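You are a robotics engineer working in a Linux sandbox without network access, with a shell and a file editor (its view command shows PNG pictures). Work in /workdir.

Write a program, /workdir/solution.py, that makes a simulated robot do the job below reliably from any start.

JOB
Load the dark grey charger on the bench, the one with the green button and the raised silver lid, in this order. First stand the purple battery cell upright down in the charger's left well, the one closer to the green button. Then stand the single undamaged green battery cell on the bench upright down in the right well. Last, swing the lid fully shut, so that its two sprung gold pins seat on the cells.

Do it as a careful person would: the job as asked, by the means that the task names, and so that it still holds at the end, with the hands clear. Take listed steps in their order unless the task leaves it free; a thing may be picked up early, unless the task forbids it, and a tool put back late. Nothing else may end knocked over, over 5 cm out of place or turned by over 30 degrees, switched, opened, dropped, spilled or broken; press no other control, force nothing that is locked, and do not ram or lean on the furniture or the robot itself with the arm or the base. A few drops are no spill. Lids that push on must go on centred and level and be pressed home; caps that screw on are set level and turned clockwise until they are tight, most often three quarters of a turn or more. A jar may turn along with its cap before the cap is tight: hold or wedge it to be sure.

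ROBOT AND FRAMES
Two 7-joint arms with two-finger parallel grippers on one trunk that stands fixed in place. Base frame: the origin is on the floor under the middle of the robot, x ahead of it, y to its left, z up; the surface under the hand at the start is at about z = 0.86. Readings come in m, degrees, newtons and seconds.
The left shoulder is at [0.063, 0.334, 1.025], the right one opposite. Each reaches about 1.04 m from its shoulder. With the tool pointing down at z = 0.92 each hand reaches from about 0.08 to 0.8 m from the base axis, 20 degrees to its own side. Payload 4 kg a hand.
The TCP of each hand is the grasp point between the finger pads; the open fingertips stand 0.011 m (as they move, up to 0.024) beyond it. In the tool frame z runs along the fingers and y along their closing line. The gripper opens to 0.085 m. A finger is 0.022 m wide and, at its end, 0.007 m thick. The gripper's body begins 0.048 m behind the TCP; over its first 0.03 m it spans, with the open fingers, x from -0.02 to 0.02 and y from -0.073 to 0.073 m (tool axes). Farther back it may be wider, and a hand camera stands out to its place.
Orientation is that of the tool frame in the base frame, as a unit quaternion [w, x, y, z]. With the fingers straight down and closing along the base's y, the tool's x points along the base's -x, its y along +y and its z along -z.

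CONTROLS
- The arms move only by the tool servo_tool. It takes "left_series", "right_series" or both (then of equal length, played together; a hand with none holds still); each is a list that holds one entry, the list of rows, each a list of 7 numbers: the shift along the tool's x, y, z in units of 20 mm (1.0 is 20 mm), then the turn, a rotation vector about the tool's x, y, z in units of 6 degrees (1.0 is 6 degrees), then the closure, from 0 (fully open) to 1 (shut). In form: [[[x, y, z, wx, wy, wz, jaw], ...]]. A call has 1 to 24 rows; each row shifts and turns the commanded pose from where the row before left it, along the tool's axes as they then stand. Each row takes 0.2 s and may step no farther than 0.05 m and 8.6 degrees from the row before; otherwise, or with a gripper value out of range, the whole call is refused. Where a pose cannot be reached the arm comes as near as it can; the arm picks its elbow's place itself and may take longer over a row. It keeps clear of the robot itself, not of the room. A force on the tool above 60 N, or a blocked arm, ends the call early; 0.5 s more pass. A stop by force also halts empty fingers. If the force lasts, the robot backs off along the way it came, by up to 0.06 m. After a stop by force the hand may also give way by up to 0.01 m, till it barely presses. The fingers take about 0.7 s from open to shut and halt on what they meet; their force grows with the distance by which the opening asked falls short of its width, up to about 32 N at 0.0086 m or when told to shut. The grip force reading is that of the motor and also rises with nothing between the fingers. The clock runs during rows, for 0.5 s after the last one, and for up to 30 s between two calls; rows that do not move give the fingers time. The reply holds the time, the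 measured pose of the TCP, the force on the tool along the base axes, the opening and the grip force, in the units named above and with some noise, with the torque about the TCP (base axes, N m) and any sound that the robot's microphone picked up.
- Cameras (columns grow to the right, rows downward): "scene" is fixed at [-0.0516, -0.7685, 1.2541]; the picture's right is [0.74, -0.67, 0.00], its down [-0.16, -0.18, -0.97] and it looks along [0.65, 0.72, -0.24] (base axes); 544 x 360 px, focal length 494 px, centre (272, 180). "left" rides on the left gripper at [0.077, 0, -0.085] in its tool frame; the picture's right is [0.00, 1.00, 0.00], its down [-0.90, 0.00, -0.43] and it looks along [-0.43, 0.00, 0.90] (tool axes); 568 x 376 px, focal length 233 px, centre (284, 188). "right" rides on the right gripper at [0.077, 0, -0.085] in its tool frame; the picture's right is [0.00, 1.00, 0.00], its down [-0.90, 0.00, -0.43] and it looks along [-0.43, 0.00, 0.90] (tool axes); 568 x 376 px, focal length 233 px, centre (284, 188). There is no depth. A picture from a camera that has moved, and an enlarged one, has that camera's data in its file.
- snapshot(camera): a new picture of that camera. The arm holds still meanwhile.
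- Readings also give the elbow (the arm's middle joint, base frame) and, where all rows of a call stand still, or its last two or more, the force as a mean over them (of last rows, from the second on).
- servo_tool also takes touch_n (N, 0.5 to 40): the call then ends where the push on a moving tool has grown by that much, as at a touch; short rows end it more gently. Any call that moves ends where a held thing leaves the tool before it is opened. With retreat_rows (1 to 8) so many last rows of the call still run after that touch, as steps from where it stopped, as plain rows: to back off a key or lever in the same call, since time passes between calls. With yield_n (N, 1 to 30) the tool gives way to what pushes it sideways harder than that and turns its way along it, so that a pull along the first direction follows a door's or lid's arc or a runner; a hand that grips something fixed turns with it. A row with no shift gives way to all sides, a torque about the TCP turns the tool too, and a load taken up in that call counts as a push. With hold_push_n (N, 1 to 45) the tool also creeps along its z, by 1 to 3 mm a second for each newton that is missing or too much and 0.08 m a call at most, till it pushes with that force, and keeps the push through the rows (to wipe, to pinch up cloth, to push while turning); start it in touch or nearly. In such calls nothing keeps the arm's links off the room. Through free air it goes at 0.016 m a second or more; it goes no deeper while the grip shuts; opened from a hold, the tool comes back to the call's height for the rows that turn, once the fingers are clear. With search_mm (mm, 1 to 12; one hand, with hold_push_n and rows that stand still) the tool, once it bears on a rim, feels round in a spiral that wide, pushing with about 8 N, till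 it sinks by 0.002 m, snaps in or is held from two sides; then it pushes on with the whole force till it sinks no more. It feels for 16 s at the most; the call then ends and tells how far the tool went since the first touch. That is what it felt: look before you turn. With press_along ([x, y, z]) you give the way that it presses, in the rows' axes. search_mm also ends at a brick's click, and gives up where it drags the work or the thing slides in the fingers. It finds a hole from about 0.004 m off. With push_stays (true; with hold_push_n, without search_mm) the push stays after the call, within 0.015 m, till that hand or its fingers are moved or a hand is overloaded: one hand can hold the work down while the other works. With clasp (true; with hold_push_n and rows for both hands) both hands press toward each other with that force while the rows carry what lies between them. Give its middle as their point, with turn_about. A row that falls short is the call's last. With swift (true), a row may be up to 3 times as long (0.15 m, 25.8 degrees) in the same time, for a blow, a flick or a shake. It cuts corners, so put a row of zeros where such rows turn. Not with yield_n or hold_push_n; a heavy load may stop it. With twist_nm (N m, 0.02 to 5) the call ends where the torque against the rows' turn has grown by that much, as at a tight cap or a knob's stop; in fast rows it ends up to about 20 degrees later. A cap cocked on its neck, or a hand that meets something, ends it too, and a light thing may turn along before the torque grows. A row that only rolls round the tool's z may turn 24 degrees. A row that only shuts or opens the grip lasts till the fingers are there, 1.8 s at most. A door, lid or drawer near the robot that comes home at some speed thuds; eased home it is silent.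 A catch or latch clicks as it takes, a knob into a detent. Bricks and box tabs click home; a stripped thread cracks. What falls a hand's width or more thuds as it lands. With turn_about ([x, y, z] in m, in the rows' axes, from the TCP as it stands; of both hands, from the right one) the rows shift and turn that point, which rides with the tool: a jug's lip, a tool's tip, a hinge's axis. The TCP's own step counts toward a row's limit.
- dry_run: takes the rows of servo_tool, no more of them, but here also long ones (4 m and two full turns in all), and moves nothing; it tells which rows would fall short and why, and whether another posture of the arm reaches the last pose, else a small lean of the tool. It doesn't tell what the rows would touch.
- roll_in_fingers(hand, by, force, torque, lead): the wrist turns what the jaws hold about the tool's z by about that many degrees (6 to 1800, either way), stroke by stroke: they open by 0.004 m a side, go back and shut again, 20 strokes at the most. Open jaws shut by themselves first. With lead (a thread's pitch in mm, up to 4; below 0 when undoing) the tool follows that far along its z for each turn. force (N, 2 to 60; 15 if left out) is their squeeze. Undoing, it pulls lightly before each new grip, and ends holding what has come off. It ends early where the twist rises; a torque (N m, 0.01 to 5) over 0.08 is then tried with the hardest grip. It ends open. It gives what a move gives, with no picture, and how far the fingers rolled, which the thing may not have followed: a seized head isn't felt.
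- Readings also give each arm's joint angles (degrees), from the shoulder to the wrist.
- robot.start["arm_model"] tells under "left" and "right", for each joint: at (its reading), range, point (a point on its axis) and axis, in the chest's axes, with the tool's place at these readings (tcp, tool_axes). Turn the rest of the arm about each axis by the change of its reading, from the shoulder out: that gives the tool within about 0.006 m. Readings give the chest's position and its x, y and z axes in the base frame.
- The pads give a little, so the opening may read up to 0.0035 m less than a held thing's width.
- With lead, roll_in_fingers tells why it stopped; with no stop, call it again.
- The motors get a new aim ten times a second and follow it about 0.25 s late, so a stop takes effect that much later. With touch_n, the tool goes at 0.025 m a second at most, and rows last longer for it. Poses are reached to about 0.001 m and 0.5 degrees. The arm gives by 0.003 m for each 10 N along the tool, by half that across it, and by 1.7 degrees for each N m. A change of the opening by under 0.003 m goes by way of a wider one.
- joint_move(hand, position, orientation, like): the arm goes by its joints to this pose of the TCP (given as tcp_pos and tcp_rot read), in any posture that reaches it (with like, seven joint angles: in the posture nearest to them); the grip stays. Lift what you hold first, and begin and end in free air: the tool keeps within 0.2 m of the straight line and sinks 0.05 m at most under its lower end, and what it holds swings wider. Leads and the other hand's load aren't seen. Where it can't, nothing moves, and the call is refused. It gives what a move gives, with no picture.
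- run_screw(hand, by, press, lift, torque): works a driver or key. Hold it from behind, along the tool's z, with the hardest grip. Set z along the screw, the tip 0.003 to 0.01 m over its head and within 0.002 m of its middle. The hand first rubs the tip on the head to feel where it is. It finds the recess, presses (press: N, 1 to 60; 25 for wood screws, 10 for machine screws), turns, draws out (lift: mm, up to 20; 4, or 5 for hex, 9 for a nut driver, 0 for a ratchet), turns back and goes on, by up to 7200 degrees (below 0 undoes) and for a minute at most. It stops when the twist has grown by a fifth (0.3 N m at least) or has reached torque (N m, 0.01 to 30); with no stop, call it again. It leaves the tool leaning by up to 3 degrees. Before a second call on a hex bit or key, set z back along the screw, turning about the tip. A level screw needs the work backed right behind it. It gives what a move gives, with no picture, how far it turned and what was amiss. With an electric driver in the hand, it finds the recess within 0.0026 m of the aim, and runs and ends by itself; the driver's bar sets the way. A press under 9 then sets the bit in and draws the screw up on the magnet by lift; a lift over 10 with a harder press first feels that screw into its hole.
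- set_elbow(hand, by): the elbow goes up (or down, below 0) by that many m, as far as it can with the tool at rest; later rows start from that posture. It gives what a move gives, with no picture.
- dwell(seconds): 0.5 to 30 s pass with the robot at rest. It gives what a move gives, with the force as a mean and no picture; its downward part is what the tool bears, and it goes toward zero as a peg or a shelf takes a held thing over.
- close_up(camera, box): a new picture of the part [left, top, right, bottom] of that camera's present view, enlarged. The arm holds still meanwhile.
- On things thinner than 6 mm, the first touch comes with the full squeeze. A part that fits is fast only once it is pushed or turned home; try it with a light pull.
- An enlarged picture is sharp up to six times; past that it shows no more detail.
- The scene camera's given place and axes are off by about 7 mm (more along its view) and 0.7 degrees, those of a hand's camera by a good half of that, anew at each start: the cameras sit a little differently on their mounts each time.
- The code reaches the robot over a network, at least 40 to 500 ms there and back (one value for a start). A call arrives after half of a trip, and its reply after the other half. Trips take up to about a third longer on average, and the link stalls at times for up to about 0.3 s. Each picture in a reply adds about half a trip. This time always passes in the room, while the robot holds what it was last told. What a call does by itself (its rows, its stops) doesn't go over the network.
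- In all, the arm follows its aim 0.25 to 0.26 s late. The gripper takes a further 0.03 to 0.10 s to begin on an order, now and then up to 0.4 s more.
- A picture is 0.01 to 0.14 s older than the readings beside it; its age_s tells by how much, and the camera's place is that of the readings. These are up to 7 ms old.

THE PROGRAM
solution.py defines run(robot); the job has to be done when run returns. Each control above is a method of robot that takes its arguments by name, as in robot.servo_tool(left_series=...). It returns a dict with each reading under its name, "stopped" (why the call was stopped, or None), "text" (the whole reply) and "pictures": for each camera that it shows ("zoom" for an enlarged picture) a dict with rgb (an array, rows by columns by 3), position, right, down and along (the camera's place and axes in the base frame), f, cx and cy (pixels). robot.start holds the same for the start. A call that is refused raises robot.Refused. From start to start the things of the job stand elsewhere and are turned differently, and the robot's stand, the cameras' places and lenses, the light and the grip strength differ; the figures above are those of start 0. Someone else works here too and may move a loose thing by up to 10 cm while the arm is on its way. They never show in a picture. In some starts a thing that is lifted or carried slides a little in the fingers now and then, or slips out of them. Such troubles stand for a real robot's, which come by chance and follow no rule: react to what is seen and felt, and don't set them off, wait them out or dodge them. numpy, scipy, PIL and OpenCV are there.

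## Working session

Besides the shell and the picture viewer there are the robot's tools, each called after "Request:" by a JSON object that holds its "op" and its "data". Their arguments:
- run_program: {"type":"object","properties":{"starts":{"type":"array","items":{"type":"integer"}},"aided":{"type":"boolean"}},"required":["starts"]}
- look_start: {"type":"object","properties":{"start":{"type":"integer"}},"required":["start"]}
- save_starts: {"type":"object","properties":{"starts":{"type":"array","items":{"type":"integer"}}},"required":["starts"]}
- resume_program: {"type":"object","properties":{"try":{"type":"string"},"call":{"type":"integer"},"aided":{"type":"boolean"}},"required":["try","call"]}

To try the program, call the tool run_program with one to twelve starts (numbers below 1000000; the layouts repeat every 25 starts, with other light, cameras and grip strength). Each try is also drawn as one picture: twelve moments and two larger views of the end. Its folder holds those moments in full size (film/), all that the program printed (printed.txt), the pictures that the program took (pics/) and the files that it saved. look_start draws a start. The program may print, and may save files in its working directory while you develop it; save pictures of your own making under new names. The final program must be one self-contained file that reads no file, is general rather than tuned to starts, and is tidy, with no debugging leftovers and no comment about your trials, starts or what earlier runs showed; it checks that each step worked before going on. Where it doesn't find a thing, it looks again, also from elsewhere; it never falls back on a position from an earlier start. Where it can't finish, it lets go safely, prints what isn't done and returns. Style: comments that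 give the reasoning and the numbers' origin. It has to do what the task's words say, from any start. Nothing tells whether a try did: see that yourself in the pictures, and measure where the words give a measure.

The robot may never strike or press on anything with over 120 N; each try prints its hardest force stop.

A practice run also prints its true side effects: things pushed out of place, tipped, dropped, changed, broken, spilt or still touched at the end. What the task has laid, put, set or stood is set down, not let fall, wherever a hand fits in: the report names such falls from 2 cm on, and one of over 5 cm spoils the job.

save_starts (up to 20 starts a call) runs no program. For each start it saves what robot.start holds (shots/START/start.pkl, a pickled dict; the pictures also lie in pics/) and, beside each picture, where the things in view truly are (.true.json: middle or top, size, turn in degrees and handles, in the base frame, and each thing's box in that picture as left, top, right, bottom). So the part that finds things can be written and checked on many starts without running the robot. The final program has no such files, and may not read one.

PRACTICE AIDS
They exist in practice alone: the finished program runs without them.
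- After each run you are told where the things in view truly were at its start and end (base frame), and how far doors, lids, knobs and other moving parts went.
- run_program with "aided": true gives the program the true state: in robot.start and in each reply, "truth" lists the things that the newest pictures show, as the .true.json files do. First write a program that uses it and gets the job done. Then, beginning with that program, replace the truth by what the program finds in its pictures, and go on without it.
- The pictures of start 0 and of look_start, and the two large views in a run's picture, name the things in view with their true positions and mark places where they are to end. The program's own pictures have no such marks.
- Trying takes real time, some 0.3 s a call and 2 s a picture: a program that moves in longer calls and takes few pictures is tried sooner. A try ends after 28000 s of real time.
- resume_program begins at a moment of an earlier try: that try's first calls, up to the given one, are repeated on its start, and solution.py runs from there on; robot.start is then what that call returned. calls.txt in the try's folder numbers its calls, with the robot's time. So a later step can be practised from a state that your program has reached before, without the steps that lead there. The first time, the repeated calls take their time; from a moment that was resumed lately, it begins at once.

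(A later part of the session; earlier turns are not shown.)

```bash
cd /workdir && cat src/d_charger.py src/e_cell.py
```

```text
# -------------------------------------------------------------------- the charger

class Charger:
    """Where the charger stands, and its shape as measured on the device.

    Its frame has the origin midway between the mouths of the two wells, x
    toward the lid's hinge, y toward the button and z up.
    """

    WELLS = {"purple": vec(0, 0.020, 0), "green": vec(0, -0.020, 0)}
    MOUTH_RADIUS, WELL_DEPTH, ABOVE_BENCH = 0.011, 0.028, 0.040
    BUTTON = vec(-0.025, 0.109, 0.008)
    HINGE = vec(0.074, 0, 0.051)
    # Points of the lid: from the hinge along the plate, sideways, out of its upper face.
    PINS = np.array([(0.074, side, -0.011) for side in (-0.020, 0.020)])
    LID_GRIP, LID_HANDLE, LID_WIDTH = vec(0.094, 0, 0.015), vec(0.094, 0, 0.037), 0.070
    # Boxes that the hand stays out of, as their lowest and highest corners.
    SOLIDS = [((-0.024, -0.043, -0.04), (0.024, 0.043, 0.000)),     # block with the wells
              ((-0.044, -0.008, -0.04), (-0.029, 0.008, 0.060)),    # post of the lid's catch
              ((-0.040, 0.051, -0.04), (0.068, 0.133, 0.000)),      # control box
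              ((-0.040, 0.094, 0.00), (-0.010, 0.124, 0.012)),      # button
              ((0.012, 0.082, 0.00), (0.052, 0.110, 0.028)),        # mode switch
              ((0.066, -0.045, -0.04), (0.150, 0.133, 0.045)),      # housing
              ((0.065, -0.037, 0.04), (0.135, 0.037, 0.160)),       # raised lid
              ((0.220, -1.000, -0.04), (1.000, 1.000, 1.000)),      # behind the bench
              ((-1.000, -1.000, -0.04), (1.000, -0.330, 0.200))]    # beside the bench

    def __init__(self, origin, heading):
        self.origin, self.heading, self.axes = origin, heading, turn(heading * UP)
        self.bench = origin[2] - self.ABOVE_BENCH

    def place(self, points):
        return self.origin + points @ self.axes.T

    def local(self, points):
        return (points - self.origin) @ self.axes

    def pose(self, point, heading, lean):
        return Pose(self.place(np.array(point)), self.heading + heading, lean)

    def mouth(self, colour):
        return self.place(self.WELLS[colour])

    def mouths(self):
        return np.array([self.mouth(colour) for colour in self.WELLS])

    def on_lid(self, points, angle):
        """Where points of the lid are when it stands open by this angle."""
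        return self.place(self.HINGE + (points * [-1, 1, 1]) @ turn([0, angle, 0]).T)


def find_buttons(view):
    """The places of the green patches that have the size of the 21 mm button."""
    height = BENCH_GUESS + Charger.ABOVE_BENCH + Charger.BUTTON[2]
    for outline in view.outlines("button"):
        point = view.on_level(outline.mean(axis=0), height)
        width = 2 * np.sqrt(cv2.contourArea(outline) / np.pi) / view.scale(point)
        if 0.011 < width < 0.03:
            yield point


def charger_with(button, heading):
    return Charger(button - turn(heading * UP) @ Charger.BUTTON, heading)


def match_wells(view, guess):
    """Slide the pair of mouths up to 12 mm: the best contrast (0 to 1) and its charger."""
    steps = np.arange(-0.012, 0.0121, 0.001)
    shifts = np.array(list(product(steps, steps, [0])))

    def brightness(radius):
        points = (guess.mouths()[:, None] + radius * ring(16)).reshape(-1, 3)
        return view.sample(view.grey, shifts[:, None] + points)

    inside, outside = (brightness(guess.MOUTH_RADIUS + side) for side in (-0.0025, 0.0025))
    # A round hole is darker inside nearly all the way round, a straight edge
    # only on one side; so the weaker spokes count, but for those the post hides.
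    contrast = np.sort((outside - inside) / (outside + inside + 0.03))[:, 4:20].mean(axis=1)
    return contrast.max(), Charger(guess.origin + shifts[contrast.argmax()], guess.heading)


def mouth_edges(view, charger):
    """For each well, the pixels where its black mouth meets the grey block."""
    radii = charger.MOUTH_RADIUS + np.linspace(-0.003, 0.003, 61)
    edges = []
    for mouth in charger.mouths():
        points = mouth + ring(60)[:, None] * radii[:, None]
        profiles = view.sample(view.grey, points)
        inner, outer = profiles[:, :8].mean(axis=1), profiles[:, -8:].mean(axis=1)
        # Spokes that run into the silver post are far brighter than the block.
        block = np.percentile(outer, 30)
        clean = (inner < 0.4 * block) & (outer > 0.6 * block) & (profiles.max(axis=1) < 1.4 * block)
        dark = (profiles < (inner + outer)[:, None] / 2).sum(axis=1).clip(0, len(radii) - 1)
        pixels = view.project(points[np.arange(len(points)), dark])
        edges.append(pixels[clean & view.shows(points[:, -1])])
    return edges


def fit_charger(sightings, guess):
    """The charger and the camera's mount that best explain the edges in all pictures.

    `sightings` pairs each picture with its mouth_edges. Returns the charger,
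    the mount and the median misfit.
    """
    def unpack(values):
        return Charger(guess.origin + values[:3] / 1000, guess.heading + values[3]), mount_of(values)

    def mount_of(values):
        # Values of 1 stand for the mount's usual errors, 4 mm and 0.4 degrees.
        return values[4:10] * np.repeat([0.004, 0.4], 3)

    def misfits(values):
        charger, mount = unpack(values)
        radius = charger.MOUTH_RADIUS + values[10] / 1000
        return np.concatenate([distance(View(picture, mount).on_level(pixels, mouth[2]), mouth) - radius
                               for picture, edges in sightings
                               for mouth, pixels in zip(charger.mouths(), edges)])

    # An edge is good to about 0.3 mm.
    values = least_squares(lambda values: np.r_[misfits(values) / 0.0003, values[4:10]],
                           np.zeros(11), loss="soft_l1").x
    return *unpack(values), np.median(np.abs(misfits(values)))


def lid_angle(view, charger):
    """How far the lid is open, by its two gold pins; None if they do not show."""
    spots = np.array([outline.mean(axis=0) for outline in view.outlines("gold")])
    if len(spots) < 2:
        return None

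    def misfit(angle):
        pins = view.project(charger.on_lid(charger.PINS, angle))
        return distance(pins[:, None], spots).min(axis=1).max()

    angle = min(range(45, 126), key=misfit)
    return angle if misfit(angle) < 0.004 * view.scale(charger.on_lid(charger.PINS[0], angle)) else None


# ---------------------------------------------------------------------- the cells

class Cell:
    """An 18650 cell: its middle, and its axis from the foot to the top."""

    RADIUS, LENGTH = 0.0091, 0.065
    BEVEL = 0.0007      # rounding of the sleeve at the ends
    DISC = 0.0066       # radius of the bare metal on the ends
    RING = ring(32)

    def __init__(self, centre, axis=UP):
        self.centre, self.axis = centre, axis
        self.foot, self.top = (centre + end * self.LENGTH * axis for end in (-0.5, 0.5))
        self.tilt = angle_of(np.hypot(*axis[:2]), axis[2])
        across = unit(np.cross(axis, np.eye(3)[np.abs(axis).argmin()]))
        self.spokes = self.RING @ np.array([across, np.cross(axis, across), axis])
        self.rims = np.concatenate([
            centre + end * (self.LENGTH / 2 - back) * axis + (self.RADIUS - self.BEVEL + back) * self.spokes
            for end in (-1, 1) for back in (0, self.BEVEL)])

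    def seen_from(self, tool):
        """This cell in the axes of a tool (an arm or a pose)."""
        return Cell((self.centre - tool.pos) @ tool.rot, self.axis @ tool.rot)

    def carried_by(self, tool):
        """This cell, given in the tool's axes, in the base frame."""
        return Cell(tool.pos + tool.rot @ self.centre, tool.rot @ self.axis)


def outline_misfit(view, outline, cell):
    """Distance in m from each point of a patch's outline to the nearest edge of the cell.

    On an end that faces the camera, the colour stops at the metal disc or,
    where the sleeve shines, already at the rim.
    """
    distances = [hull_distance(view.project(cell.rims), outline)]
    for end, outward in ((cell.top, cell.axis), (cell.foot, -cell.axis)):
        if (view.origin - end) @ outward > 0.001:
            distances += [-hull_distance(view.project(end + radius * cell.spokes), outline)
                          for radius in (cell.RADIUS, cell.DISC)]
    nearest = np.choose(np.abs(distances).argmin(axis=0), distances)
    # The outline runs through the middles of the patch's last pixels.
    return (nearest + 0.5) / view.scale(cell.centre)


def fit_cell(view, outline, guesses, spread, axes=np.eye(3)):
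    """The cell that best explains an outline, and the share of it within 0.7 mm.

    `spread` tells how far the cell may differ from a guess: three shifts and
    three turns along and about `axes`.
    """
    if len(outline) < 15:
        return guesses[0], 0.0
    outline = outline[::len(outline) // 150 + 1]

    def moved(guess, values):
        change = values * spread
        return Cell(guess.centre + axes @ change[:3], turn(axes @ change[3:]) @ guess.axis)

    def residuals(values, guess, tolerance):
        # Errors far beyond the tolerance, at glints and hidden parts, count less and less.
        errors = outline_misfit(view, outline, moved(guess, values)) / tolerance
        return np.r_[np.sign(errors) * np.sqrt(np.log1p(errors ** 2)), values]

    def refine(guess):
        values = np.zeros(6)
        for tolerance in (0.005, 0.0015, 0.0005):
            result = least_squares(residuals, values, args=(guess, tolerance), method="lm",
                                   ftol=1e-4, max_nfev=150)
            values = result.x
        return result.cost, moved(guess, values)

    _, cell = min(map(refine, guesses), key=lambda fit: fit[0])
    return cell, np.mean(np.abs(outline_misfit(view, outline, cell)) < 0.0007)


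def outline_at(view, colour, cell):
    """The outline of the patch of this colour that covers most of where the cell should be."""
    corners = view.project(cell.rims)
    return max(view.outlines(colour), default=np.zeros((0, 2), int),
               key=lambda outline: np.sum(hull_distance(corners, outline) < 0.005 * view.scale(cell.centre)))


def recognise(view, outline, bench):
    """The cell behind an outline, and how well it fits (0 to 1).

    One picture tells the distance only to some 4 mm, so the cell is taken to
    stand or lie on the bench unless another pose fits clearly better.
    """
    upright = view.on_level(outline.mean(axis=0), bench + Cell.LENGTH / 2)
    flat = view.on_level(outline, bench + Cell.RADIUS)
    along = np.linalg.svd(flat - flat.mean(axis=0), full_matrices=False)[2][0]
    fits = [fit_cell(view, outline, [Cell(upright)], vec(0.05, 0.05, 0, 0, 0, 0)),
            fit_cell(view, outline, [Cell(flat.mean(axis=0), along)], vec(0.05, 0.05, 0, 0, 0, 60))]
    resting = max(fits, key=lambda fit: fit[1])
    if resting[1] > 0.75:
        return resting
    free = fit_cell(view, outline, [cell for cell, _ in fits], np.repeat([0.03, 40], 3))
    return free if free[1] > resting[1] + 0.15 else resting


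def right_way_up(view, cell):
    return cell


def bare_spots(view, charger):
    """Places on the bench in front of the charger, the one with most room first."""
    step = 0.005
    grid = np.meshgrid(np.arange(-0.38, -0.02, step), np.arange(-0.2, 0.22, step), [-charger.ABOVE_BENCH])
    points = charger.place(np.concatenate(grid, axis=2))
    colours = view.sample(view.balanced, points)
    grey = colours.mean(axis=2)
    # Bare bench is colourless and evenly bright, but for soft shadows.
    bare = (np.ptp(colours, axis=2) < 0.2 * grey) & (np.abs(grey / np.median(grey) - 1) < 0.3)
    bare = np.pad(bare & view.shows(points), 1).astype(np.uint8)
    room = step * cv2.distanceTransform(bare, cv2.DIST_L2, 5)[1:-1, 1:-1]
    points, room = points[::8, ::8].reshape(-1, 3), room[::8, ::8].ravel()
    # Beyond 0.12 m more room is of no use; then the arm's easy middle reach decides.
    score = np.minimum(room, 0.12) - 0.1 * distance(points[:, :2], vec(0.5, -0.15))
    return [points[index] for index in np.argsort(-score)[:5] if room[index] > 0.03]
```

```bash
cd /workdir && cat src/f_job.py
```

```text
# ------------------------------------------------------------------------ the job

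# Lean of the tool on an upright cell: enough to keep the wrist off the raised
# lid and within reach, little enough to keep the fingers off the post.
LEAN = 18

# Poses to look over the bench from. The first shows nearly all of it; the
# others show its near edge, its sides and what the fingers or the charger hide.
LOOKOUTS = [Pose(vec(0.36, -0.08, 1.17), 0, LEAN), Pose(vec(0.33, -0.20, 1.15), 0, -5),
            Pose(vec(0.42, 0.06, 1.15), 20, 5), Pose(vec(0.52, -0.25, 1.15), -40, 5),
            Pose(vec(0.58, -0.08, 1.15), 0, 0)]

# Poses in the charger's frame to measure the wells from. The first also shows
# the button and the lid. They differ in distance, lean and heading, which
# tells an error of the camera's mount from a shift of the charger.
WELL_VIEWS = [((-0.04, 0, 0.19), 0, 18), ((0, 0, 0.085), 0, 18), ((-0.03, 0, 0.10), 0, 35),
              ((-0.05, -0.04, 0.10), -70, 5), ((-0.02, -0.03, 0.11), -45, 12)]


class Job:
    def __init__(self, robot):
        self.robot = robot
        self.arm = Arm(robot, "right")
        self.charger = None
        self.survey = None      # the last picture from the first lookout
        self.cells = {}         # the cells that are not in the hand, as last seen
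        self.loaded = set()     # the colours of those that sit in their wells
        self.held = None        # the cell in the hand, in tool axes

    # ................................................................. getting about

    def clearance(self, points, ignore=None):
        """The least distance of the points from the charger and the cells."""
        if self.charger is None:
            return np.inf
        boxes = list(self.charger.SOLIDS)
        for colour, cell in self.cells.items():
            if colour != ignore:
                rims = self.charger.local(cell.rims)
                boxes.append((rims.min(axis=0), rims.max(axis=0)))
        points = self.charger.local(points)
        return min(distance(points, np.clip(points, low, high)).min() for low, high in boxes)

    def is_clear(self, poses, shape, margin, ignore=None):
        """Whether a shape, in tool axes, keeps off things and above the bench in these poses."""
        bench = self.charger.bench if self.charger else BENCH_GUESS
        placed = (pose.pos + shape @ pose.rot.T for pose in poses)
        return all(points[:, 2].min() > bench + min(margin, 0.002) and self.clearance(points, ignore) > margin
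                   for points in placed)

    def travel(self, goal, then=()):
        """Go to a pose by the lowest way that is clear: up, across, down.

        Nothing moves, and the answer is False, if the arm cannot get there or
        on through the poses `then`. The wrist may turn either way round.
        """
        arm, start = self.arm, self.arm.aim
        shape = hand_points(arm.gap)
        if self.held:
            shape = np.r_[shape, self.held.rims, [self.held.centre]]
        if not self.is_clear([goal], shape, 0.008):
            return False
        spin = (goal.heading - start.heading + 180) % 360 - 180
        for spin in (spin, spin - np.copysign(360, spin)):
            end, *after = (pose._replace(heading=pose.heading - goal.heading + start.heading + spin)
                           for pose in (goal, *then))
            for height in np.arange(min(start.pos[2], end.pos[2]), 1.3, 0.015):
                first, last = start.not_below(height), end.not_below(height)
                # Unknown things on the bench (tray, pen, scanner) are under 0.04 m high.
                way = [first, *first.steps_to(last, 0.02, 10)]
                if self.is_clear(way, shape, 0.012) and self.is_above_clutter(way, shape):
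                    break
            if arm.reaches([first, *first.steps_to(last, 0.1, 30), end, *after]):
                for corner in (first, last, end):
                    if distance(corner.pos, arm.aim.pos) > 0.001 or corner is last:
                        if not arm.move(corner):
                            raise Setback("the hand was stopped on its way")
                arm.settle(end, 0.003)
                return True
        return False

    def is_above_clutter(self, poses, shape):
        bench = self.charger.bench if self.charger else BENCH_GUESS
        return all(pose.pos[2] + (shape @ pose.rot[2]).min() > bench + 0.045 for pose in poses)

    def travel_to_any(self, goals, what):
        for goal in goals:
            if self.travel(goal):
                return
        raise Setback(f"the arm cannot get {what}")

    def lookouts(self):
        """Pictures of the bench from one lookout after the other."""
        self.arm.set_gap(Arm.OPEN)
        for pose in LOOKOUTS:
            if self.travel(pose):
                view = self.arm.look()
                if pose is LOOKOUTS[0]:
                    self.survey = view
                yield view

    def get_ready(self):
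        """Park the left arm aside, and bring the right one over the bench, elbow up."""
        Arm(self.robot, "left").swing(Pose(vec(0.33, 0.47, 1.18), 60, 0), [-20, 0, 0, 80, 0, 95, 145])
        self.arm.swing(LOOKOUTS[0], [15, 5, -30, 85, 15, 80, 130])
        self.arm.cast = colour_cast(self.arm.look().rgb)

    # ........................................................... finding the charger

    def find_charger(self):
        for view in self.lookouts():
            for button in find_buttons(view):
                self.charger = None
                if self.travel(charger_with(button, 0).pose(*WELL_VIEWS[0])) and self.measure_charger():
                    return
        raise Setback("the charger is not to be seen")

    def measure_charger(self):
        """From above a green button: find the wells beside it, and calibrate the camera on them."""
        view = self.arm.look()
        # The button is to the left of the wells, so the charger faces the robot.
        matches = [match_wells(view, charger_with(button, heading))
                   for button in find_buttons(view) for heading in range(-60, 61, 3)]
        contrast, self.charger = max(matches, key=lambda match: match[0], default=(0, None))
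        # The wells give 0.6 to 0.8, other dark things no more than 0.3.
        if contrast < 0.4:
            return False
        sightings = []
        for pose in WELL_VIEWS:
            if len(sightings) < 4 and self.travel(self.charger.pose(*pose)):
                view = self.arm.zoom(self.charger.mouths(), 0.028)
                contrast, match = match_wells(view, self.charger)
                if contrast > 0.4:
                    sightings.append((view.picture, mouth_edges(view, match)))
        if len(sightings) < 3:
            return False
        charger, mount, misfit = fit_charger(sightings, self.charger)
        if not misfit < 0.0003:
            return False
        self.charger, self.arm.mount = charger, mount
        return True

    # ................................................................ finding a cell

    def patches(self, view, colour):
        """Outlines of this colour that are on this bench and no larger than a cell."""
        for outline in view.outlines(colour)[:4]:
            point = view.on_level(outline.mean(axis=0), self.charger.bench + 0.02)
            area = cv2.contourArea(outline) / view.scale(point) ** 2
            x, y, _ = self.charger.local(point)
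            # A cell covers 12 square centimetres from the side, and may be partly hidden.
            if 1e-4 < area < 3e-3 and -0.6 < x < 0.25 and -0.3 < y < 0.6:
                yield outline

    def note_cells(self, view):
        """Keep track of the loose cells that a picture shows, so as to stay clear of them."""
        for colour in Charger.WELLS.keys() - self.loaded:
            fits = [recognise(view, outline, self.charger.bench) for outline in self.patches(view, colour)]
            if fits:
                self.cells[colour] = max(fits, key=lambda fit: fit[1])[0]

    def find_cell(self, colour):
        for view in self.lookouts():
            self.note_cells(view)
            for outline in self.patches(view, colour):
                rough, _ = recognise(view, outline, self.charger.bench)
                cell = self.inspect(colour, rough)
                if cell:
                    self.cells[colour] = cell
                    return cell
        raise Setback(f"the {colour} cell is not to be seen")

    def inspect(self, colour, rough):
        """Go close to what may be the cell and measure it; None if it is not there."""
        arm, bench = self.arm, self.charger.bench
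        # A lying cell is looked at along its axis, to see one of its ends.
        ahead = 0 if rough.tilt < 45 else (angle_of(rough.axis[1], rough.axis[0]) + 90) % 180 - 90
        if not any(self.travel(Pose(vec(*rough.centre[:2], bench + height), ahead + heading, lean))
                   for height, lean, heading in product((0.14, 0.22), (LEAN, 40, 0), (0, -30, 30))):
            return None
        # The whole picture first: the cell may have been moved meanwhile.
        view = arm.look()
        self.note_cells(view)
        outline = min(self.patches(view, colour), default=None,
                      key=lambda outline: distance(outline.mean(axis=0), view.project(rough.centre)))
        if outline is None:
            return None
        rough, _ = recognise(view, outline, bench)
        view = arm.zoom(rough.rims, 0.015)
        outline = outline_at(view, colour, rough)
        if len(outline) < 50:
            return None
        cell, share = recognise(view, outline, bench)
        return right_way_up(view, cell) if share > 0.55 else None

    def look_again(self, colour, cell, tolerance):
        """The cell measured anew; a setback if it is no longer where it was."""
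        view = self.arm.zoom(cell.rims, 0.015)
        again, share = fit_cell(view, outline_at(view, colour, cell), [cell], vec(0.01, 0.01, 0, 0, 0, 10))
        if share < 0.5 or distance(again.centre, cell.centre) > tolerance:
            raise Setback(f"the {colour} cell is no longer where it was")
        return again

    # ................................................................ picking it up

    def grips(self, cell):
        """Poses to grip a cell in, the most useful first."""
        if cell.tilt < 10:
            # Just below the top: the fingers then cover 30 of the 37 mm that stay out of the well.
            for lean, heading in product((LEAN, 35, 50, 0), (0, -20, 20, -40, 40, -65, 65, -90, 90)):
                yield Pose(cell.top - 0.004 * cell.axis, self.charger.heading + heading, lean)
            return
        # A fallen cell is taken near its top with the tips leaning toward its
        # foot, so that the hand stays above the bench when it stands it up.
        # The other leans serve only to carry it to a place with more room.
        to_foot = angle_of(-cell.axis[1], -cell.axis[0])
        for along, (heading, lean) in product((0.015, 0.025, 0, -0.02), (
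                (0, 25), (0, 10), (0, 40), (180, -35), (0, 0), (180, 0), (0, -25), (180, 25))):
            pose = Pose(cell.centre + along * cell.axis, to_foot + heading, lean)
            # Draw back till the fingertips' lowest corner is 3 mm above the bench.
            corner = pose.pos[2] + 0.024 * pose.rot[2, 2] - 0.011 * abs(pose.rot[2, 0])
            back = max(0.012, (self.charger.bench + 0.003 - corner) / -pose.rot[2, 2])
            yield pose.shifted(-back * pose.rot[:, 2])

    def go_above(self, colour, cell):
        """Choose a grip that is clear of other things and in reach, and go 0.08 m above it."""
        for opening, margin in ((0.045, 0.008), (0.028, 0.001)):
            self.arm.set_gap(opening)
            shape = hand_points(opening)
            for grip in self.grips(cell):
                above = grip.shifted(0.08 * UP)
                if (self.is_clear(above.steps_to(grip, 0.015, 10), shape, margin, ignore=colour)
                        and self.travel(above, then=[grip, grip.shifted(0.11 * UP)])):
                    return grip._replace(heading=self.arm.aim.heading)
        raise Setback(f"the fingers cannot get at the {colour} cell")

    def pick(self, colour, cell):
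        arm = self.arm
        grip = self.go_above(colour, cell)
        seen = self.look_again(colour, cell, 0.008)
        grip = grip.shifted(seen.centre - cell.centre)
        arm.move(grip.shifted(0.08 * UP))
        if not arm.move(grip, step=0.01, touch_n=4):
            raise Setback(f"the hand met something beside the {colour} cell")
        arm.settle(grip, 0.0015)
        seen = self.look_again(colour, seen, 0.005).seen_from(arm)
        arm.set_gap(0)
        if not 0.014 < arm.gap < 0.022:
            raise Setback(f"the fingers did not shut on the {colour} cell")
        # The fingers have centred the cell between them.
        self.held = Cell(seen.centre * [1, 0, 1], unit(seen.axis * [1, 0, 1]))
        del self.cells[colour]

    def grip_has_changed(self, colour):
        """Look at the cell in the hand, and note its new pose if it has slid or turned."""
        arm = self.arm
        if arm.gap < 0.014:
            raise Setback(f"the {colour} cell slipped out")
        before = self.held.carried_by(arm)
        view = arm.zoom(before.rims, 0.02)
        # The pads mirror the cell's colour.
        pads = [arm.pos + np.array(list(product((-0.011, 0.011), (0.0085 * side, 0.012 * side), (-0.03, 0.024))))
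                @ arm.rot.T for side in (-1, 1)]
        outline = clear_of(view, outline_at(view, colour, before), *pads)
        # Between the pads it can only slide in their plane and turn about the closing line.
        guesses = [Cell(before.centre, turn(angle * arm.rot[:, 1]) @ before.axis) for angle in (0, -35, 35)]
        now, share = fit_cell(view, outline, guesses, vec(0.006, 0.0005, 0.006, 0.5, 25, 0.5), arm.rot)
        if share < 0.5:
            raise Setback(f"the {colour} cell is not to be seen in the hand")
        # The ends' places in the picture are sharp, the tilt is good to only 5 degrees.
        ends = distance(*(view.project(np.array([cell.foot, cell.top])) for cell in (before, now)))
        if ends.max() < 0.0012 * view.scale(now.centre) and now.axis @ before.axis > np.cos(np.radians(7)):
            return False
        self.held = now.seen_from(arm)
        return True

    # .............................................................. setting it down

    def upright_at(self, foot, heading):
        """The pose in which the held cell stands upright with its foot there."""
        pose = Pose(foot, heading, angle_of(-self.held.axis[0], -self.held.axis[2]))
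        return pose.shifted(-pose.rot @ self.held.foot)

    def let_go(self, colour, opening):
        self.cells[colour], self.held = self.held.carried_by(self.arm), None
        self.arm.set_gap(opening)
        self.arm.nudge(0.09 * UP, step=0.02)

    def insert(self, colour):
        """Stand the held cell in its well. False if this grip does not allow it."""
        arm, charger = self.arm, self.charger
        mouth = charger.mouth(colour)
        # Opened to 26 mm, the fingers stay 4 mm off the cell in the other well.
        opening = 0.026
        for _ in range(3):
            seated = self.upright_at(mouth - charger.WELL_DEPTH * UP, charger.heading)
            # First with the foot above the post, then 8 mm above the mouth.
            high, low = (seated.shifted((charger.WELL_DEPTH + lift) * UP) for lift in (0.075, 0.008))
            if not (self.is_clear(high.steps_to(seated, 0.01, 10), hand_points(opening), 0.002)
                    and self.travel(high, then=[seated])):
                return False
            if self.grip_has_changed(colour):
                continue
            low = low._replace(heading=arm.aim.heading)
            if not arm.move(low, step=0.01, touch_n=3):
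                raise Setback(f"the {colour} cell met something above its well")
            arm.settle(low, 0.0008)
            if not self.grip_has_changed(colour):
                break
        else:
            return False

        def short_by():
            return arm.pos[2] - seated.pos[2]

        # Aim 6 mm past the floor, so that the move ends by touch.
        arm.nudge(-(short_by() + 0.006) * UP, step=0.003, touch_n=3)
        if short_by() > 0.004 and arm.gap > 0.014:
            # It bears on the rim: the well leaves only a millimetre of play.
            arm.follow([arm.aim] * 5, hold_push_n=5, search_mm=5, press_along=(-UP @ arm.rot).tolist())
            arm.aim_here()
        # Two thirds in, the well guides it the rest of the way.
        if short_by() > 0.009:
            raise Setback(f"the {colour} cell did not go into its well")
        self.let_go(colour, opening)
        return True

    def put_down(self, colour):
        """Set the held cell on bare bench, upright if the hand allows it, to be gripped anew."""
        arm, shape = self.arm, hand_points(0.04)

        def lying_at(spot, heading):
            lean = self.upright_at(spot, heading).lean
            pose = Pose(spot + Cell.RADIUS * UP, heading, lean - np.copysign(90, lean))
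            pose = pose.shifted(-pose.rot @ self.held.centre)
            return pose.not_below(spot[2] + 0.003 - (shape @ pose.rot[2]).min())

        spots = bare_spots(self.survey, self.charger)
        for _ in range(3):
            for pose_at, spot, heading in product((self.upright_at, lying_at), spots, (0, -45, 45, -90)):
                # Whichever way the tool leans, its tips point away from the robot.
                backward = pose_at(spot, heading).lean < -20
                pose = pose_at(spot, heading + 180 * backward)
                if (self.is_clear([pose], shape, 0.01)
                        and self.travel(pose.shifted(0.055 * UP), then=[pose.shifted(-0.01 * UP)])):
                    break
            else:
                raise Setback(f"there is no room to set the {colour} cell down")
            try:
                if not self.grip_has_changed(colour):
                    break
            except Setback:
                break
        arm.nudge(-0.07 * UP, step=0.004, touch_n=3)
        self.let_go(colour, 0.04)

    def free_hand(self, colour):
        """After a setback: set down what the hand still holds, and lift it clear."""
        arm = self.arm
        if self.held and arm.gap > 0.014:
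            self.put_down(colour)
        elif self.held:
            # Till it is seen again, the cell is taken to stand where it fell.
            below = self.held.carried_by(arm).centre
            self.cells[colour], self.held = Cell(vec(*below[:2], self.charger.bench + Cell.LENGTH / 2)), None
        arm.set_gap(max(arm.gap + 0.008, 0.026))
        arm.move(arm.aim.not_below(self.charger.bench + 0.14), step=0.02)

    def is_seated(self, colour):
        """Look from above whether the cell stands at the bottom of its well."""
        charger = self.charger
        seated = Cell(charger.mouth(colour) + (Cell.LENGTH / 2 - charger.WELL_DEPTH) * UP)
        self.travel_to_any((charger.pose(charger.WELLS[colour] + height * UP, 0, LEAN)
                            for height in (0.123, 0.16)), "above the wells")
        view = self.arm.zoom(seated.rims, 0.015)
        mouth = charger.mouth(colour) + charger.MOUTH_RADIUS * Cell.RING
        outline = clear_of(view, outline_at(view, colour, seated), mouth)
        cell, share = fit_cell(view, outline, [seated], vec(0.0005, 0.0005, 0.01, 1, 1, 0))
        if share < 0.5 or distance(cell.top, seated.top) > 0.005:
            self.loaded.discard(colour)
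            return False
        self.cells[colour] = seated
        self.loaded.add(colour)
        return True

    def load(self, colour):
        """Get a cell into its well, by way of the bench as often as its grip needs it."""
        for _ in range(8):
            try:
                cell = self.find_cell(colour)
                if distance(cell.centre, self.charger.mouth(colour)) < 0.02 and self.is_seated(colour):
                    return
                self.pick(colour, cell)
                if not self.insert(colour):
                    self.put_down(colour)
                elif self.is_seated(colour):
                    return
            except Setback as setback:
                print(f"Trying again: {setback}.")
                self.free_hand(colour)
        raise GiveUp(f"the {colour} cell could not be loaded")

    # ............................................................. shutting the lid

    def swing_lid(self, angle):
        """Take the raised lid by its sides and bring it down to 15 degrees."""
        arm, charger = self.arm, self.charger

        def arc(lean, step):
            return [Pose(charger.on_lid(charger.LID_GRIP, part), charger.heading, lean)
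                    for part in np.linspace(angle, 15, int((angle - 15) / step) + 2)]

        # Leaning about 40 degrees, the hand clears the plate at both ends of the arc.
        for lean in (40, 50, 30):
            grip = arc(lean, 30)[0]
            back = -0.085 * grip.rot[:, 2]
            if self.travel(grip.shifted(back), then=arc(lean, 30)):
                break
        else:
            raise Setback("the arm cannot get at the lid")
        poses = [pose._replace(heading=arm.aim.heading) for pose in arc(lean, 2.5)]
        try:
            if not arm.move(poses[0], step=0.01, touch_n=5):
                raise Setback("the hand met the lid too early")
            arm.settle(poses[0], 0.002)
            # A squeeze of about 8 N carries the lid and lets it turn between the pads.
            arm.set_gap(charger.LID_WIDTH - 0.004)
            if arm.gap < charger.LID_WIDTH - 0.0025:
                raise Setback("the fingers missed the lid")
            if not arm.follow(poses[1:]) or arm.gap < charger.LID_WIDTH - 0.0025:
                raise Setback("the lid did not follow the hand")
        finally:
            arm.set_gap(Arm.OPEN)
            arm.nudge(back)

    def press_lid(self, angle):
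        """Press the lid's handle down from this angle with shut fingers, till the catch takes."""
        arm, charger = self.arm, self.charger

        def on_handle(angle):
            pose = Pose(charger.on_lid(charger.LID_HANDLE, angle), arm.aim.heading, LEAN)
            return pose.shifted(-0.024 * pose.rot[:, 2])

        arm.set_gap(0)
        arm.move(on_handle(angle))
        # The catch takes at about 6 N; 12 N past the shut position is sure of it.
        arm.follow([on_handle(part) for part in np.arange(angle, 0, -2)], touch_n=12)
        arm.nudge(-0.02 * UP, step=0.002, touch_n=12)
        pressed = arm.pos[2]
        # Unlatched, the sprung pins lift the handle by 4 mm or more: feel where it stays.
        arm.nudge(0.02 * UP)
        touched = not arm.nudge(-0.025 * UP, step=0.002, touch_n=2)
        resting = arm.pos[2]
        arm.nudge(0.06 * UP)
        if not touched or resting > pressed + 0.0025 or abs(pressed - on_handle(0).pos[2]) > 0.004:
            raise Setback("the lid has not latched")

    def shut_lid(self):
        self.arm.set_gap(Arm.OPEN)
        self.travel_to_any([self.charger.pose(*WELL_VIEWS[0])], "above the lid")
        angle = lid_angle(self.arm.look(), self.charger)
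        if angle is not None:
            self.swing_lid(angle)
        # Below some 55 degrees the pins face away from the camera.
        self.press_lid(60 if angle is None else 30)


def insist(step):
    """Do a step, up to three times."""
    for _ in range(3):
        try:
            return step()
        except Setback as setback:
            print(f"Trying again: {setback}.")
    raise GiveUp("it failed three times")


def run(robot):
    job = Job(robot)
    job.get_ready()
    insist(job.find_charger)
    for colour in Charger.WELLS:
        job.load(colour)
    assert job.is_seated("purple")
    insist(job.shut_lid)
    job.travel(LOOKOUTS[0])
```

```bash
cd /workdir && ls dev && cat dev/hooks.py && cat showfits.py viz.py mont.py
```

```text
dry.py
grip.py
hooks.py


# ---- dev hooks
import pickle,time,traceback,functools
np.set_printoptions(precision=1,suppress=True,linewidth=200)
LOG=open('log.txt','w'); FITS=[]; ST={'t':0,'truth':{}, 'n':0,'depth':0}
def log(*a): print(f"{ST['n']:3d} {ST['t']:6.1f}",' '*ST['depth'],*a,file=LOG,flush=True)
def fmt(x):
    if isinstance(x,Cell): return f"Cell({x.centre*1000} ax {np.round(x.axis*100)} tilt {x.tilt:.1f})"
    if isinstance(x,Pose): return f"Pose({x.pos*1000},{x.heading:.0f},{x.lean:.0f})"
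    if isinstance(x,(View,Job)): return ''
    if isinstance(x,(list,tuple)): return '['+','.join(fmt(y) for y in x[:3])+']'
    if isinstance(x,np.ndarray): return str(x.shape) if x.size>6 else str(x*1000)
    if isinstance(x,float): return f'{x:.4g}'
    return str(x)[:40]
def trace(owner,name):
    f=getattr(owner,name)
    def g(*a,**k):
        log('>',name,*[fmt(x) for x in a]); ST['depth']+=1
        try: r=f(*a,**k)
        except Exception as e: ST['depth']-=1; log('!',name,repr(e)); raise
        ST['depth']-=1
        if r is not None: log('<',name,fmt(r))
        return r
    setattr(owner,name,g)
for n in 'travel find_charger find_cell inspect look_again go_above pick grip_has_changed insert put_down free_hand is_seated swing_lid press_lid let_go'.split(): trace(Job,n)
_fit=fit_cell
def fit_cell(view,outline,guesses,spread,axes=np.eye(3)):
    c,s=_fit(view,outline,guesses,spread,axes)
    if view.focal>260:
        FITS.append((ST['n'],view.picture,view.cast,MOUNT[0],outline,c.centre,c.axis,s,spread,dict(ST['truth'])))
        t=[v for k,v in ST['truth'].items() if 'battery' in k]
        t=min(t,key=lambda t:distance(c.centre,t['centre'])) if t else None
        log('fit',fmt(c),f'{s:.2f}',*(('err',(c.centre-t['centre'])*1000,'tilt',t['tilt']) if t else ()))
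    return c,s
MOUNT=[np.zeros(6)]
_fc=fit_charger
def fit_charger(*a):
    r=_fc(*a); MOUNT[0]=r[1]; log('charger',r[0].origin*1000,round(r[0].heading,2),r[1][:3]*1000,r[1][3:]*10,round(r[2]*1000,3)); return r
_la=lid_angle
def lid_angle(*a):
    r=_la(*a); log('lid angle',r); return r
class Spy:
    def __init__(s,robot): s.robot=robot; s.start=robot.start; s.Refused=robot.Refused
    def __getattr__(s,name):
        def call(**k):
            r=getattr(s.robot,name)(**k); ST['n']+=1; ST['t']=r.get('time',ST['t'])
            if name in('snapshot','close_up'): ST['truth']={t['name']:t for t in r.get('truth',[])}
            if name=='dry_run' and 'short' in r['text']: log('dry:',r['text'][29:130])
            if name=='servo_tool':
                o={a:b for a,b in k.items() if 'series' not in a and a!='press_along'}
                x=[l for l in r['text'].split('\n') if any(w in l for w in('heard','reach','stopped','search','left the'))]
                if o or x: log('servo',o,np.array(r['right_tcp_pos'])*1000,'F',np.array(r['right_contact_force']),r['right_finger_gap'],' | '.join(x)[:200])
            return r
        return call
_run=run
def run(robot):
    t=time.process_time()
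    try: globals().get('test',_run)(Spy(robot))
    except Exception: log(traceback.format_exc()); print(traceback.format_exc()[-600:])
    finally: log('cpu',round(time.process_time()-t,1)); pickle.dump(FITS,open('fits.pkl','wb'))
import sys,pickle
from viz import *
from src._load import load as L
exec(L('abcde'))
def show(run,calls=None,path='pics/m.png',h=420,best=True):
    F=pickle.load(open(f'runs/{run}/fits.pkl','rb')); by={}
    for f in F:
        if calls and not calls[0]<=f[0]<=calls[1]: continue
        if f[0] not in by or f[7]>by[f[0]][7]: by[f[0]]=f
    return [(f'{n} {s:.2f}',overlay(View(p,m,cast),ol,Cell(c,a))) for n,p,cast,m,ol,c,a,s,sp,tr in by.values()]
if __name__=='__main__':
    strip(show(sys.argv[1],(int(sys.argv[2]),int(sys.argv[3])) if len(sys.argv)>2 else None),'pics/m.png',420)
import cv2,numpy as np
def overlay(v,ol,cell,crop=True,k=2):
    im=cv2.resize(np.ascontiguousarray(v.rgb),None,fx=k,fy=k,interpolation=cv2.INTER_CUBIC)
    if ol is not None:
        for x,y in ol: im[y*k:y*k+k,x*k:x*k+k]=(255,0,0)
    P=lambda p:((v.project(p)+0.5)*k-0.5).round().astype(np.int32)
    cv2.polylines(im,[cv2.convexHull(P(cell.rims)),P(cell.rims[64:96])],True,(255,255,0),1)
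    if crop:
        c=P(cell.rims); lo=(c.min(0)-30).clip(0); hi=c.max(0)+30
        im=im[lo[1]:hi[1],lo[0]:hi[0]]
    return im
def strip(items,path,h=520,W=1600):
    from PIL import Image,ImageDraw
    rows=[[]];x=0
    for t,im in items:
        if im.size==0: continue
        im=Image.fromarray(np.ascontiguousarray(im)); s=min(h/im.size[1],600/im.size[0]); im=im.resize((int(im.size[0]*s),int(im.size[1]*s)),Image.LANCZOS)
        d=ImageDraw.Draw(im); d.rectangle([0,0,6*len(t)+6,12],fill=(0,0,0)); d.text((3,0),t,fill=(255,255,0))
        if x+im.size[0]>W: rows.append([]);x=0
        rows[-1].append((x,im)); x+=im.size[0]
    M=Image.new('RGB',(W,h*len(rows)))
    for i,r in enumerate(rows):
        for x,im in r: M.paste(im,(x,i*h))
    M.save(path)
import numpy as np
from PIL import Image, ImageDraw
def montage(items,path,cols=4,scale=0.75):
    w,h=int(568*scale),int(376*scale)
    M=Image.new('RGB',(w*cols,h*((len(items)+cols-1)//cols)))
    for i,(t,rgb) in enumerate(items):
        im=Image.fromarray(np.ascontiguousarray(rgb)).convert('RGB'); s=min(w/im.size[0],h/im.size[1]); im=im.resize((int(im.size[0]*s),int(im.size[1]*s)),Image.LANCZOS)
        d=ImageDraw.Draw(im); d.rectangle([0,0,6*len(t)+6,12],fill=(0,0,0)); d.text((3,0),t,fill=(255,255,0)); M.paste(im,((i%cols)*w,(i//cols)*h))
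    M.save(path)
```

View /workdir/start0/pics/000_right.png

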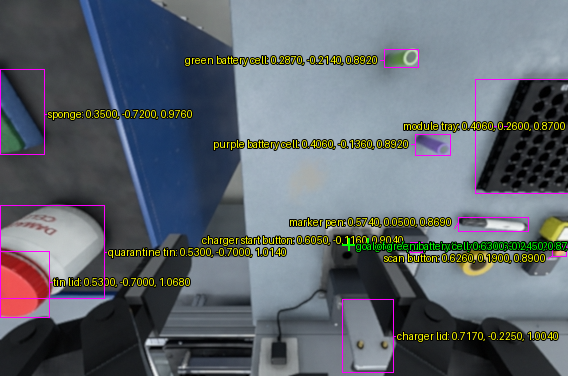

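```bash
cd /workdir && ls runs && cat runs/015_start25/log.txt | head -150 && ls runs/015_start25 runs/015_start25/pics
```

```text
002_start1
003_start0
004_start5
005_start5
006_start9
007_start9
008_start9
009_start9
010_start9
011_start9
012_start25
012_start26
012_start27
012_start28
012_start29
012_start30
012_start31
012_start32
012_start33
012_start34
012_start35
012_start36
013_start9
014_start9
015_start25
015_start26
  3   17.9  > find_charger 
  3   17.9   > travel  Pose([ 360.  -80. 1170.],0,18)
  5   19.3   < travel True
  6   19.3   > travel  Pose([ 589.3 -226.  1090. ],0,18)
  8   23.0   < travel True
  9   23.0   > travel  Pose([ 590.7 -227.4 1090. ],0,18)
 11   25.4   < travel True
 12   25.4   > travel  Pose([ 630.7 -227.4  985. ],0,18)
 14   27.5   < travel True
 15   27.5   > travel  Pose([ 600.7 -227.4 1000. ],0,35)
 17   29.3   < travel True
 18   29.3   > travel  Pose([ 580.7 -267.4 1000. ],-70,5)
 20   32.8   < travel True
 21   32.8   charger [ 630.3 -224.8  900.8] 1.16 [2.1 0.3 1.1] [ 1.2  2.4 -5.6] 0.084
 21   32.8  > find_cell  purple
 21   32.8   > travel  Pose([ 360.  -80. 1170.],0,18)
 23   36.3   < travel True
 24   36.3   > inspect  purple Cell([ 413.5 -137.7  883. ] ax [  3.  -1. 100.] tilt 1.9)
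 24   36.3    > travel  Pose([ 413.5 -137.7 1000.8],0,18)
 26   39.6    < travel True
 28   39.6    fit Cell([ 406.4 -136.1  893.3] ax [  0.   0. 100.] tilt 0.0) 0.93 err [ 0.4 -0.1  1.3] tilt 0
 28   39.6    fit Cell([ 422.5 -137.4  869.9] ax [100.  -9.   0.] tilt 90.0) 0.43 err [ 16.5  -1.4 -22.1] tilt 0
 28   39.6   < inspect Cell([ 406.4 -136.1  893.3] ax [  0.   0. 100.] tilt 0.0)
 28   39.6  < find_cell Cell([ 406.4 -136.1  893.3] ax [  0.   0. 100.] tilt 0.0)
 28   39.6  > pick  purple Cell([ 406.4 -136.1  893.3] ax [  0.   0. 100.] tilt 0.0)
 28   39.6   > go_above  purple Cell([ 406.4 -136.1  893.3] ax [  0.   0. 100.] tilt 0.0)
 29   42.4    > travel  Pose([ 406.4 -136.1 1001.8],1,18)
 31   43.5    < travel True
 31   43.5   < go_above Pose([ 406.4 -136.1  921.8],1,18)
 31   43.5   > look_again  purple Cell([ 406.4 -136.1  893.3] ax [  0.   0. 100.] tilt 0.0) 0.008
 32   43.5    fit Cell([ 406.7 -135.9  893.3] ax [  0.   0. 100.] tilt 0.0) 0.95 err [0.7 0.1 1.3] tilt 0
 32   43.5   < look_again Cell([ 406.7 -135.9  893.3] ax [  0.   0. 100.] tilt 0.0)
 34   48.6   servo {'touch_n': 4} [ 407.1 -135.5  921.5] F [ 0.2 -0.2 -0.4] 0.045 
 34   48.6   > look_again  purple Cell([ 406.7 -135.9  893.3] ax [  0.   0. 100.] tilt 0.0) 0.005
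 35   48.6    fit Cell([ 406.7 -135.5  893.3] ax [  0.   0. 100.] tilt 0.0) 1.00 err [0.7 0.5 1.3] tilt 0
 35   48.6   < look_again Cell([ 406.7 -135.5  893.3] ax [  0.   0. 100.] tilt 0.0)
 36   50.3  > insert  purple
 36   50.3   > travel  Pose([ 630.3 -204.8 1036.5],1,18)
 39   54.0   < travel True
 39   54.0   > grip_has_changed  purple
 40   54.0    fit Cell([ 631.6 -204.8 1006.6] ax [  2.   1. 100.] tilt 1.2) 0.93 err [ 1.6  0.2 -0.4] tilt 0
 40   54.0   < grip_has_changed True
 40   54.0   > travel  Pose([ 629.7 -204.7 1037.8],1,19)
 42   55.7   < travel True
 42   55.7   > grip_has_changed  purple
 43   55.7    fit Cell([ 627.5 -203.4 1010.2] ax [ -3.   1. 100.] tilt 1.8) 0.98 err [-0.5  0.6  1.2] tilt 1
 43   55.7   < grip_has_changed False
 44   59.6   servo {'touch_n': 3} [ 629.7 -204.4  970. ] F [ 0.1 -1.1  0.8] 0.018 
 47   62.5   > grip_has_changed  purple
 48   62.5    fit Cell([ 626.3 -204.5  943.1] ax [ -6.   1. 100.] tilt 3.7) 1.00 err [-2.7  0.5  2.1] tilt 1
 48   62.5   < grip_has_changed True
 48   62.5   > travel  Pose([ 635.3 -205.  1035.3],1,15)
 51   65.2   < travel True
 51   65.2   > grip_has_changed  purple
 52   65.2    fit Cell([ 629.7 -204.  1008.8] ax [ -0.   2. 100.] tilt 1.0) 0.98 err [-2.3  0.   1.8] tilt 3
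 52   65.2   < grip_has_changed False
 53   69.0   servo {'touch_n': 3} [ 635.3 -205.4  967.5] F [ 0.3  0.2 -0.7] 0.018 
 54   69.9   > grip_has_changed  purple
 55   69.9    fit Cell([ 630.2 -204.7  941.9] ax [ -1.   1. 100.] tilt 0.9) 1.00 err [-2.8  0.3  1.9] tilt 3
 55   69.9   < grip_has_changed False
 56   71.9   servo {'touch_n': 3} [ 635.5 -205.1  962.3] F [ 0.9 -0.3  0.7] 0.018 stopped in row 4 (right hand): the force on the tool changed by as much as was asked; the commanded pose now lies on the row's line, as far along as the tool got
 57   80.8   servo {'hold_push_n': 5, 'search_mm': 5} [ 633.6 -203.9  934.3] F [-0.5 -0.7  1. ] 0.018 stopped in row 5 (right hand): it sank and bears again, or is held from two sides; the commanded pose is now the measured one
 57   80.8   > let_go  purple 0.026
 59   83.6  < insert True
 59   83.6  > is_seated  purple
 59   83.6   > travel  Pose([ 629.9 -204.8 1023.8],1,18)
 61   84.7   < travel True
 62   84.7   fit Cell([ 629.3 -205.   907.4] ax [ -2.   0. 100.] tilt 0.9) 1.00 err [0.3 0.  3.4] tilt 0
 62   84.7  < is_seated True
 62   84.7  > find_cell  green
 63   86.6   > travel  Pose([ 360.  -80. 1170.],0,18)
 69   94.6   < travel True
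 70   94.6   > inspect  green Cell([ 288.3 -213.4  893.3] ax [  0.   0. 100.] tilt 0.0)
 70   94.6    > travel  Pose([ 288.3 -213.4 1000.8],0,18)
 76  101.5    < travel True
 78  101.5    fit Cell([ 287.6 -213.8  893.3] ax [  0.   0. 100.] tilt 0.0) 0.83 err [0.6 0.2 1.3] tilt 0
 78  101.5    fit Cell([ 305.2 -213.1  869.9] ax [100.   6.   0.] tilt 90.0) 0.43 err [ 18.2   0.9 -22.1] tilt 0
 78  101.5   < inspect Cell([ 287.6 -213.8  893.3] ax [  0.   0. 100.] tilt 0.0)
 78  101.5  < find_cell Cell([ 287.6 -213.8  893.3] ax [  0.   0. 100.] tilt 0.0)
 78  101.5  > pick  green Cell([ 287.6 -213.8  893.3] ax [  0.   0. 100.] tilt 0.0)
 78  101.5   > go_above  green Cell([ 287.6 -213.8  893.3] ax [  0.   0. 100.] tilt 0.0)
 79  103.7    > travel  Pose([ 287.6 -213.8 1001.8],1,18)
 85  108.5    < travel True
 85  108.5   < go_above Pose([ 287.6 -213.8  921.8],1,18)
 85  108.5   > look_again  green Cell([ 287.6 -213.8  893.3] ax [  0.   0. 100.] tilt 0.0) 0.008
 86  108.5    fit Cell([ 287.6 -213.7  893.3] ax [  0.   0. 100.] tilt 0.0) 0.82 err [0.6 0.3 1.3] tilt 0
 86  108.5   < look_again Cell([ 287.6 -213.7  893.3] ax [  0.   0. 100.] tilt 0.0)
 88  113.7   servo {'touch_n': 4} [ 287.8 -215.   921.4] F [ 0.   0.8 -0.7] 0.0451 
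 92  117.3   > look_again  green Cell([ 287.6 -213.7  893.3] ax [  0.   0. 100.] tilt 0.0) 0.005
 93  117.3    fit Cell([ 287.6 -213.4  893.3] ax [  0.   0. 100.] tilt 0.0) 0.89 err [0.6 0.6 1.3] tilt 0
 93  117.3   < look_again Cell([ 287.6 -213.4  893.3] ax [  0.   0. 100.] tilt 0.0)
 94  119.2  > insert  green
 94  119.2   > travel  Pose([ 630.1 -244.8 1036.9],1,18)
 98  124.6   < travel True
 98  124.6   > grip_has_changed  green
 99  124.6    fit Cell([ 631.1 -243.9 1008.5] ax [  4.   1. 100.] tilt 2.3) 0.96 err [1.1 1.1 0.5] tilt 0
 99  124.6   < grip_has_changed True
 99  124.6   > travel  Pose([ 627.8 -246.3 1037.6],1,20)
101  126.4   < travel True
101  126.4   > grip_has_changed  green
102  126.4    fit Cell([ 630.8 -245.4 1007.4] ax [  1.   1. 100.] tilt 0.8) 0.94 err [1.8 0.6 0.4] tilt 2
102  126.4   < grip_has_changed False
103  130.3   servo {'touch_n': 3} [ 628.3 -246.7  970.1] F [ 0.6  0.3 -0.8] 0.0185 
105  132.1   > grip_has_changed  green
106  132.1    fit Cell([ 628.8 -246.3  941.7] ax [ -4.   2. 100.] tilt 2.4) 0.99 err [-0.2  0.7  0.7] tilt 2
106  132.1   < grip_has_changed True
106  132.1   > travel  Pose([ 630.7 -245.5 1037.2],1,18)
109  134.7   < travel True
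109  134.7   > grip_has_changed  green
110  134.7    fit Cell([ 629.8 -244.1 1008.4] ax [ -0.   2. 100.] tilt 0.9) 1.00 err [-0.2  0.9  0.4] tilt 1
110  134.7   < grip_has_changed False
111  138.6   servo {'touch_n': 3} [ 632.2 -247.9  970.1] F [-0.6 -0.5 -0.9] 0.0185 
112  139.4   > grip_has_changed  green
113  139.4    fit Cell([ 631.5 -245.2  940.8] ax [  1.   2. 100.] tilt 1.0) 1.00 err [ 0.5  0.8 -0.2] tilt 1
113  139.4   < grip_has_changed False
114  141.6   servo {'touch_n': 3} [ 630.9 -245.4  962.2] F [ 0.4 -0.2  0.8] 0.0185 stopped in row 5 (right hand): the force on the tool changed by as much as was asked; the commanded pose now lies on the row's line, as far along as the tool got
115  149.3   servo {'hold_push_n': 5, 'search_mm': 5} [ 629.2 -244.3  934.6] F [0.9 0.5 1. ] 0.0185 stopped in row 5 (right hand): it sank and bears again, or is held from two sides; the commanded pose is now the measured one
115  149.3   > let_go  green 0.026
117  152.1  < insert True
117  152.1  > is_seated  green
117  152.1   > travel  Pose([ 630.7 -244.8 1023.8],1,18)
123  156.8   < travel True
124  156.8   fit Cell([ 630.3 -245.   907.3] ax [ -1.   0. 100.] tilt 0.7) 0.95 err [ 0.3 -0.   3.3] tilt 0
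124  156.8  < is_seated True
124  156.8  > is_seated  purple
124  156.8   > travel  Pose([ 629.9 -204.8 1023.8],1,18)
130  162.2   < travel True
131  162.2   fit Cell([ 629.4 -205.1  906. ] ax [ -1.   1. 100.] tilt 0.8) 1.00 err [ 0.4 -0.1  2. ] tilt 0
131  162.2  < is_seated True
132  164.1  > travel  Pose([ 590.3 -225.6 1090.8],1,18)
138  169.3  < travel True
139  169.3  lid angle 100
139  169.3  > swing_lid  100
139  169.3   > travel  Pose([ 680.7 -223.8 1106.9],1,40)
145  174.9   < travel True
146  179.1   servo {'touch_n': 5} [ 735.4 -225.2 1040.9] F [-0.1  0.9  0.3] 0.0853 
155  194.9  > press_lid  30
158  201.6   servo {'touch_n': 12} [ 604.2 -225.  1016.2] F [-0.1 -0.8 -0.7] 0.0 
159  204.0   servo {'touch_n': 12} [ 603.1 -225.  1011.9] F [-0.1 -0.2  0.7] 0.0 heard: click | stopped in row 8 (right hand): the force on the tool changed by as much as was asked; the commanded pose now lies on the row's line, as far along as the tool got
161  208.4   servo {'touch_n': 2} [ 604.3 -224.9 1012. ] F [ 0.  -1.2  0.8] 0.0 stopped in row 13 (right hand): the force on the tool changed by as much as was asked; the commanded pose now lies on the row's line, as far along as the tool got
162  209.5  > travel  Pose([ 360.  -80. 1170.],0,18)
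168  216.1  < travel True
168  216.1  cpu 6.0
runs/015_start25:
calls.txt
film
film.png
fits.pkl
log.txt
pics
printed.txt
solution.py

runs/015_start25/pics:
000_left.json
000_left.png
000_right.json
000_right.png
000_scene.json
000_scene.png
004_right.json
004_right.png
007_right.json
007_right.png
011_right.json
011_right.png
014_zoom.json
014_zoom.png
017_zoom.json
017_zoom.png
021_zoom.json
021_zoom.png
024_zoom.json
024_zoom.png
028_right.json
028_right.png
031_right.json
031_right.png
032_zoom.json
032_zoom.png
037_zoom.json
037_zoom.png
041_zoom.json
041_zoom.png
047_zoom.json
047_zoom.png
050_zoom.json
050_zoom.png
056_zoom.json
056_zoom.png
061_zoom.json
061_zoom.png
064_zoom.json
064_zoom.png
073_zoom.json
073_zoom.png
083_right.json
083_right.png
091_right.json
091_right.png
092_zoom.json
092_zoom.png
101_zoom.json
101_zoom.png
110_zoom.json
110_zoom.png
117_zoom.json
117_zoom.png
120_zoom.json
120_zoom.png
125_zoom.json
125_zoom.png
129_zoom.json
129_zoom.png
133_zoom.json
133_zoom.png
145_zoom.json
145_zoom.png
153_zoom.json
153_zoom.png
162_right.json
162_right.png
```

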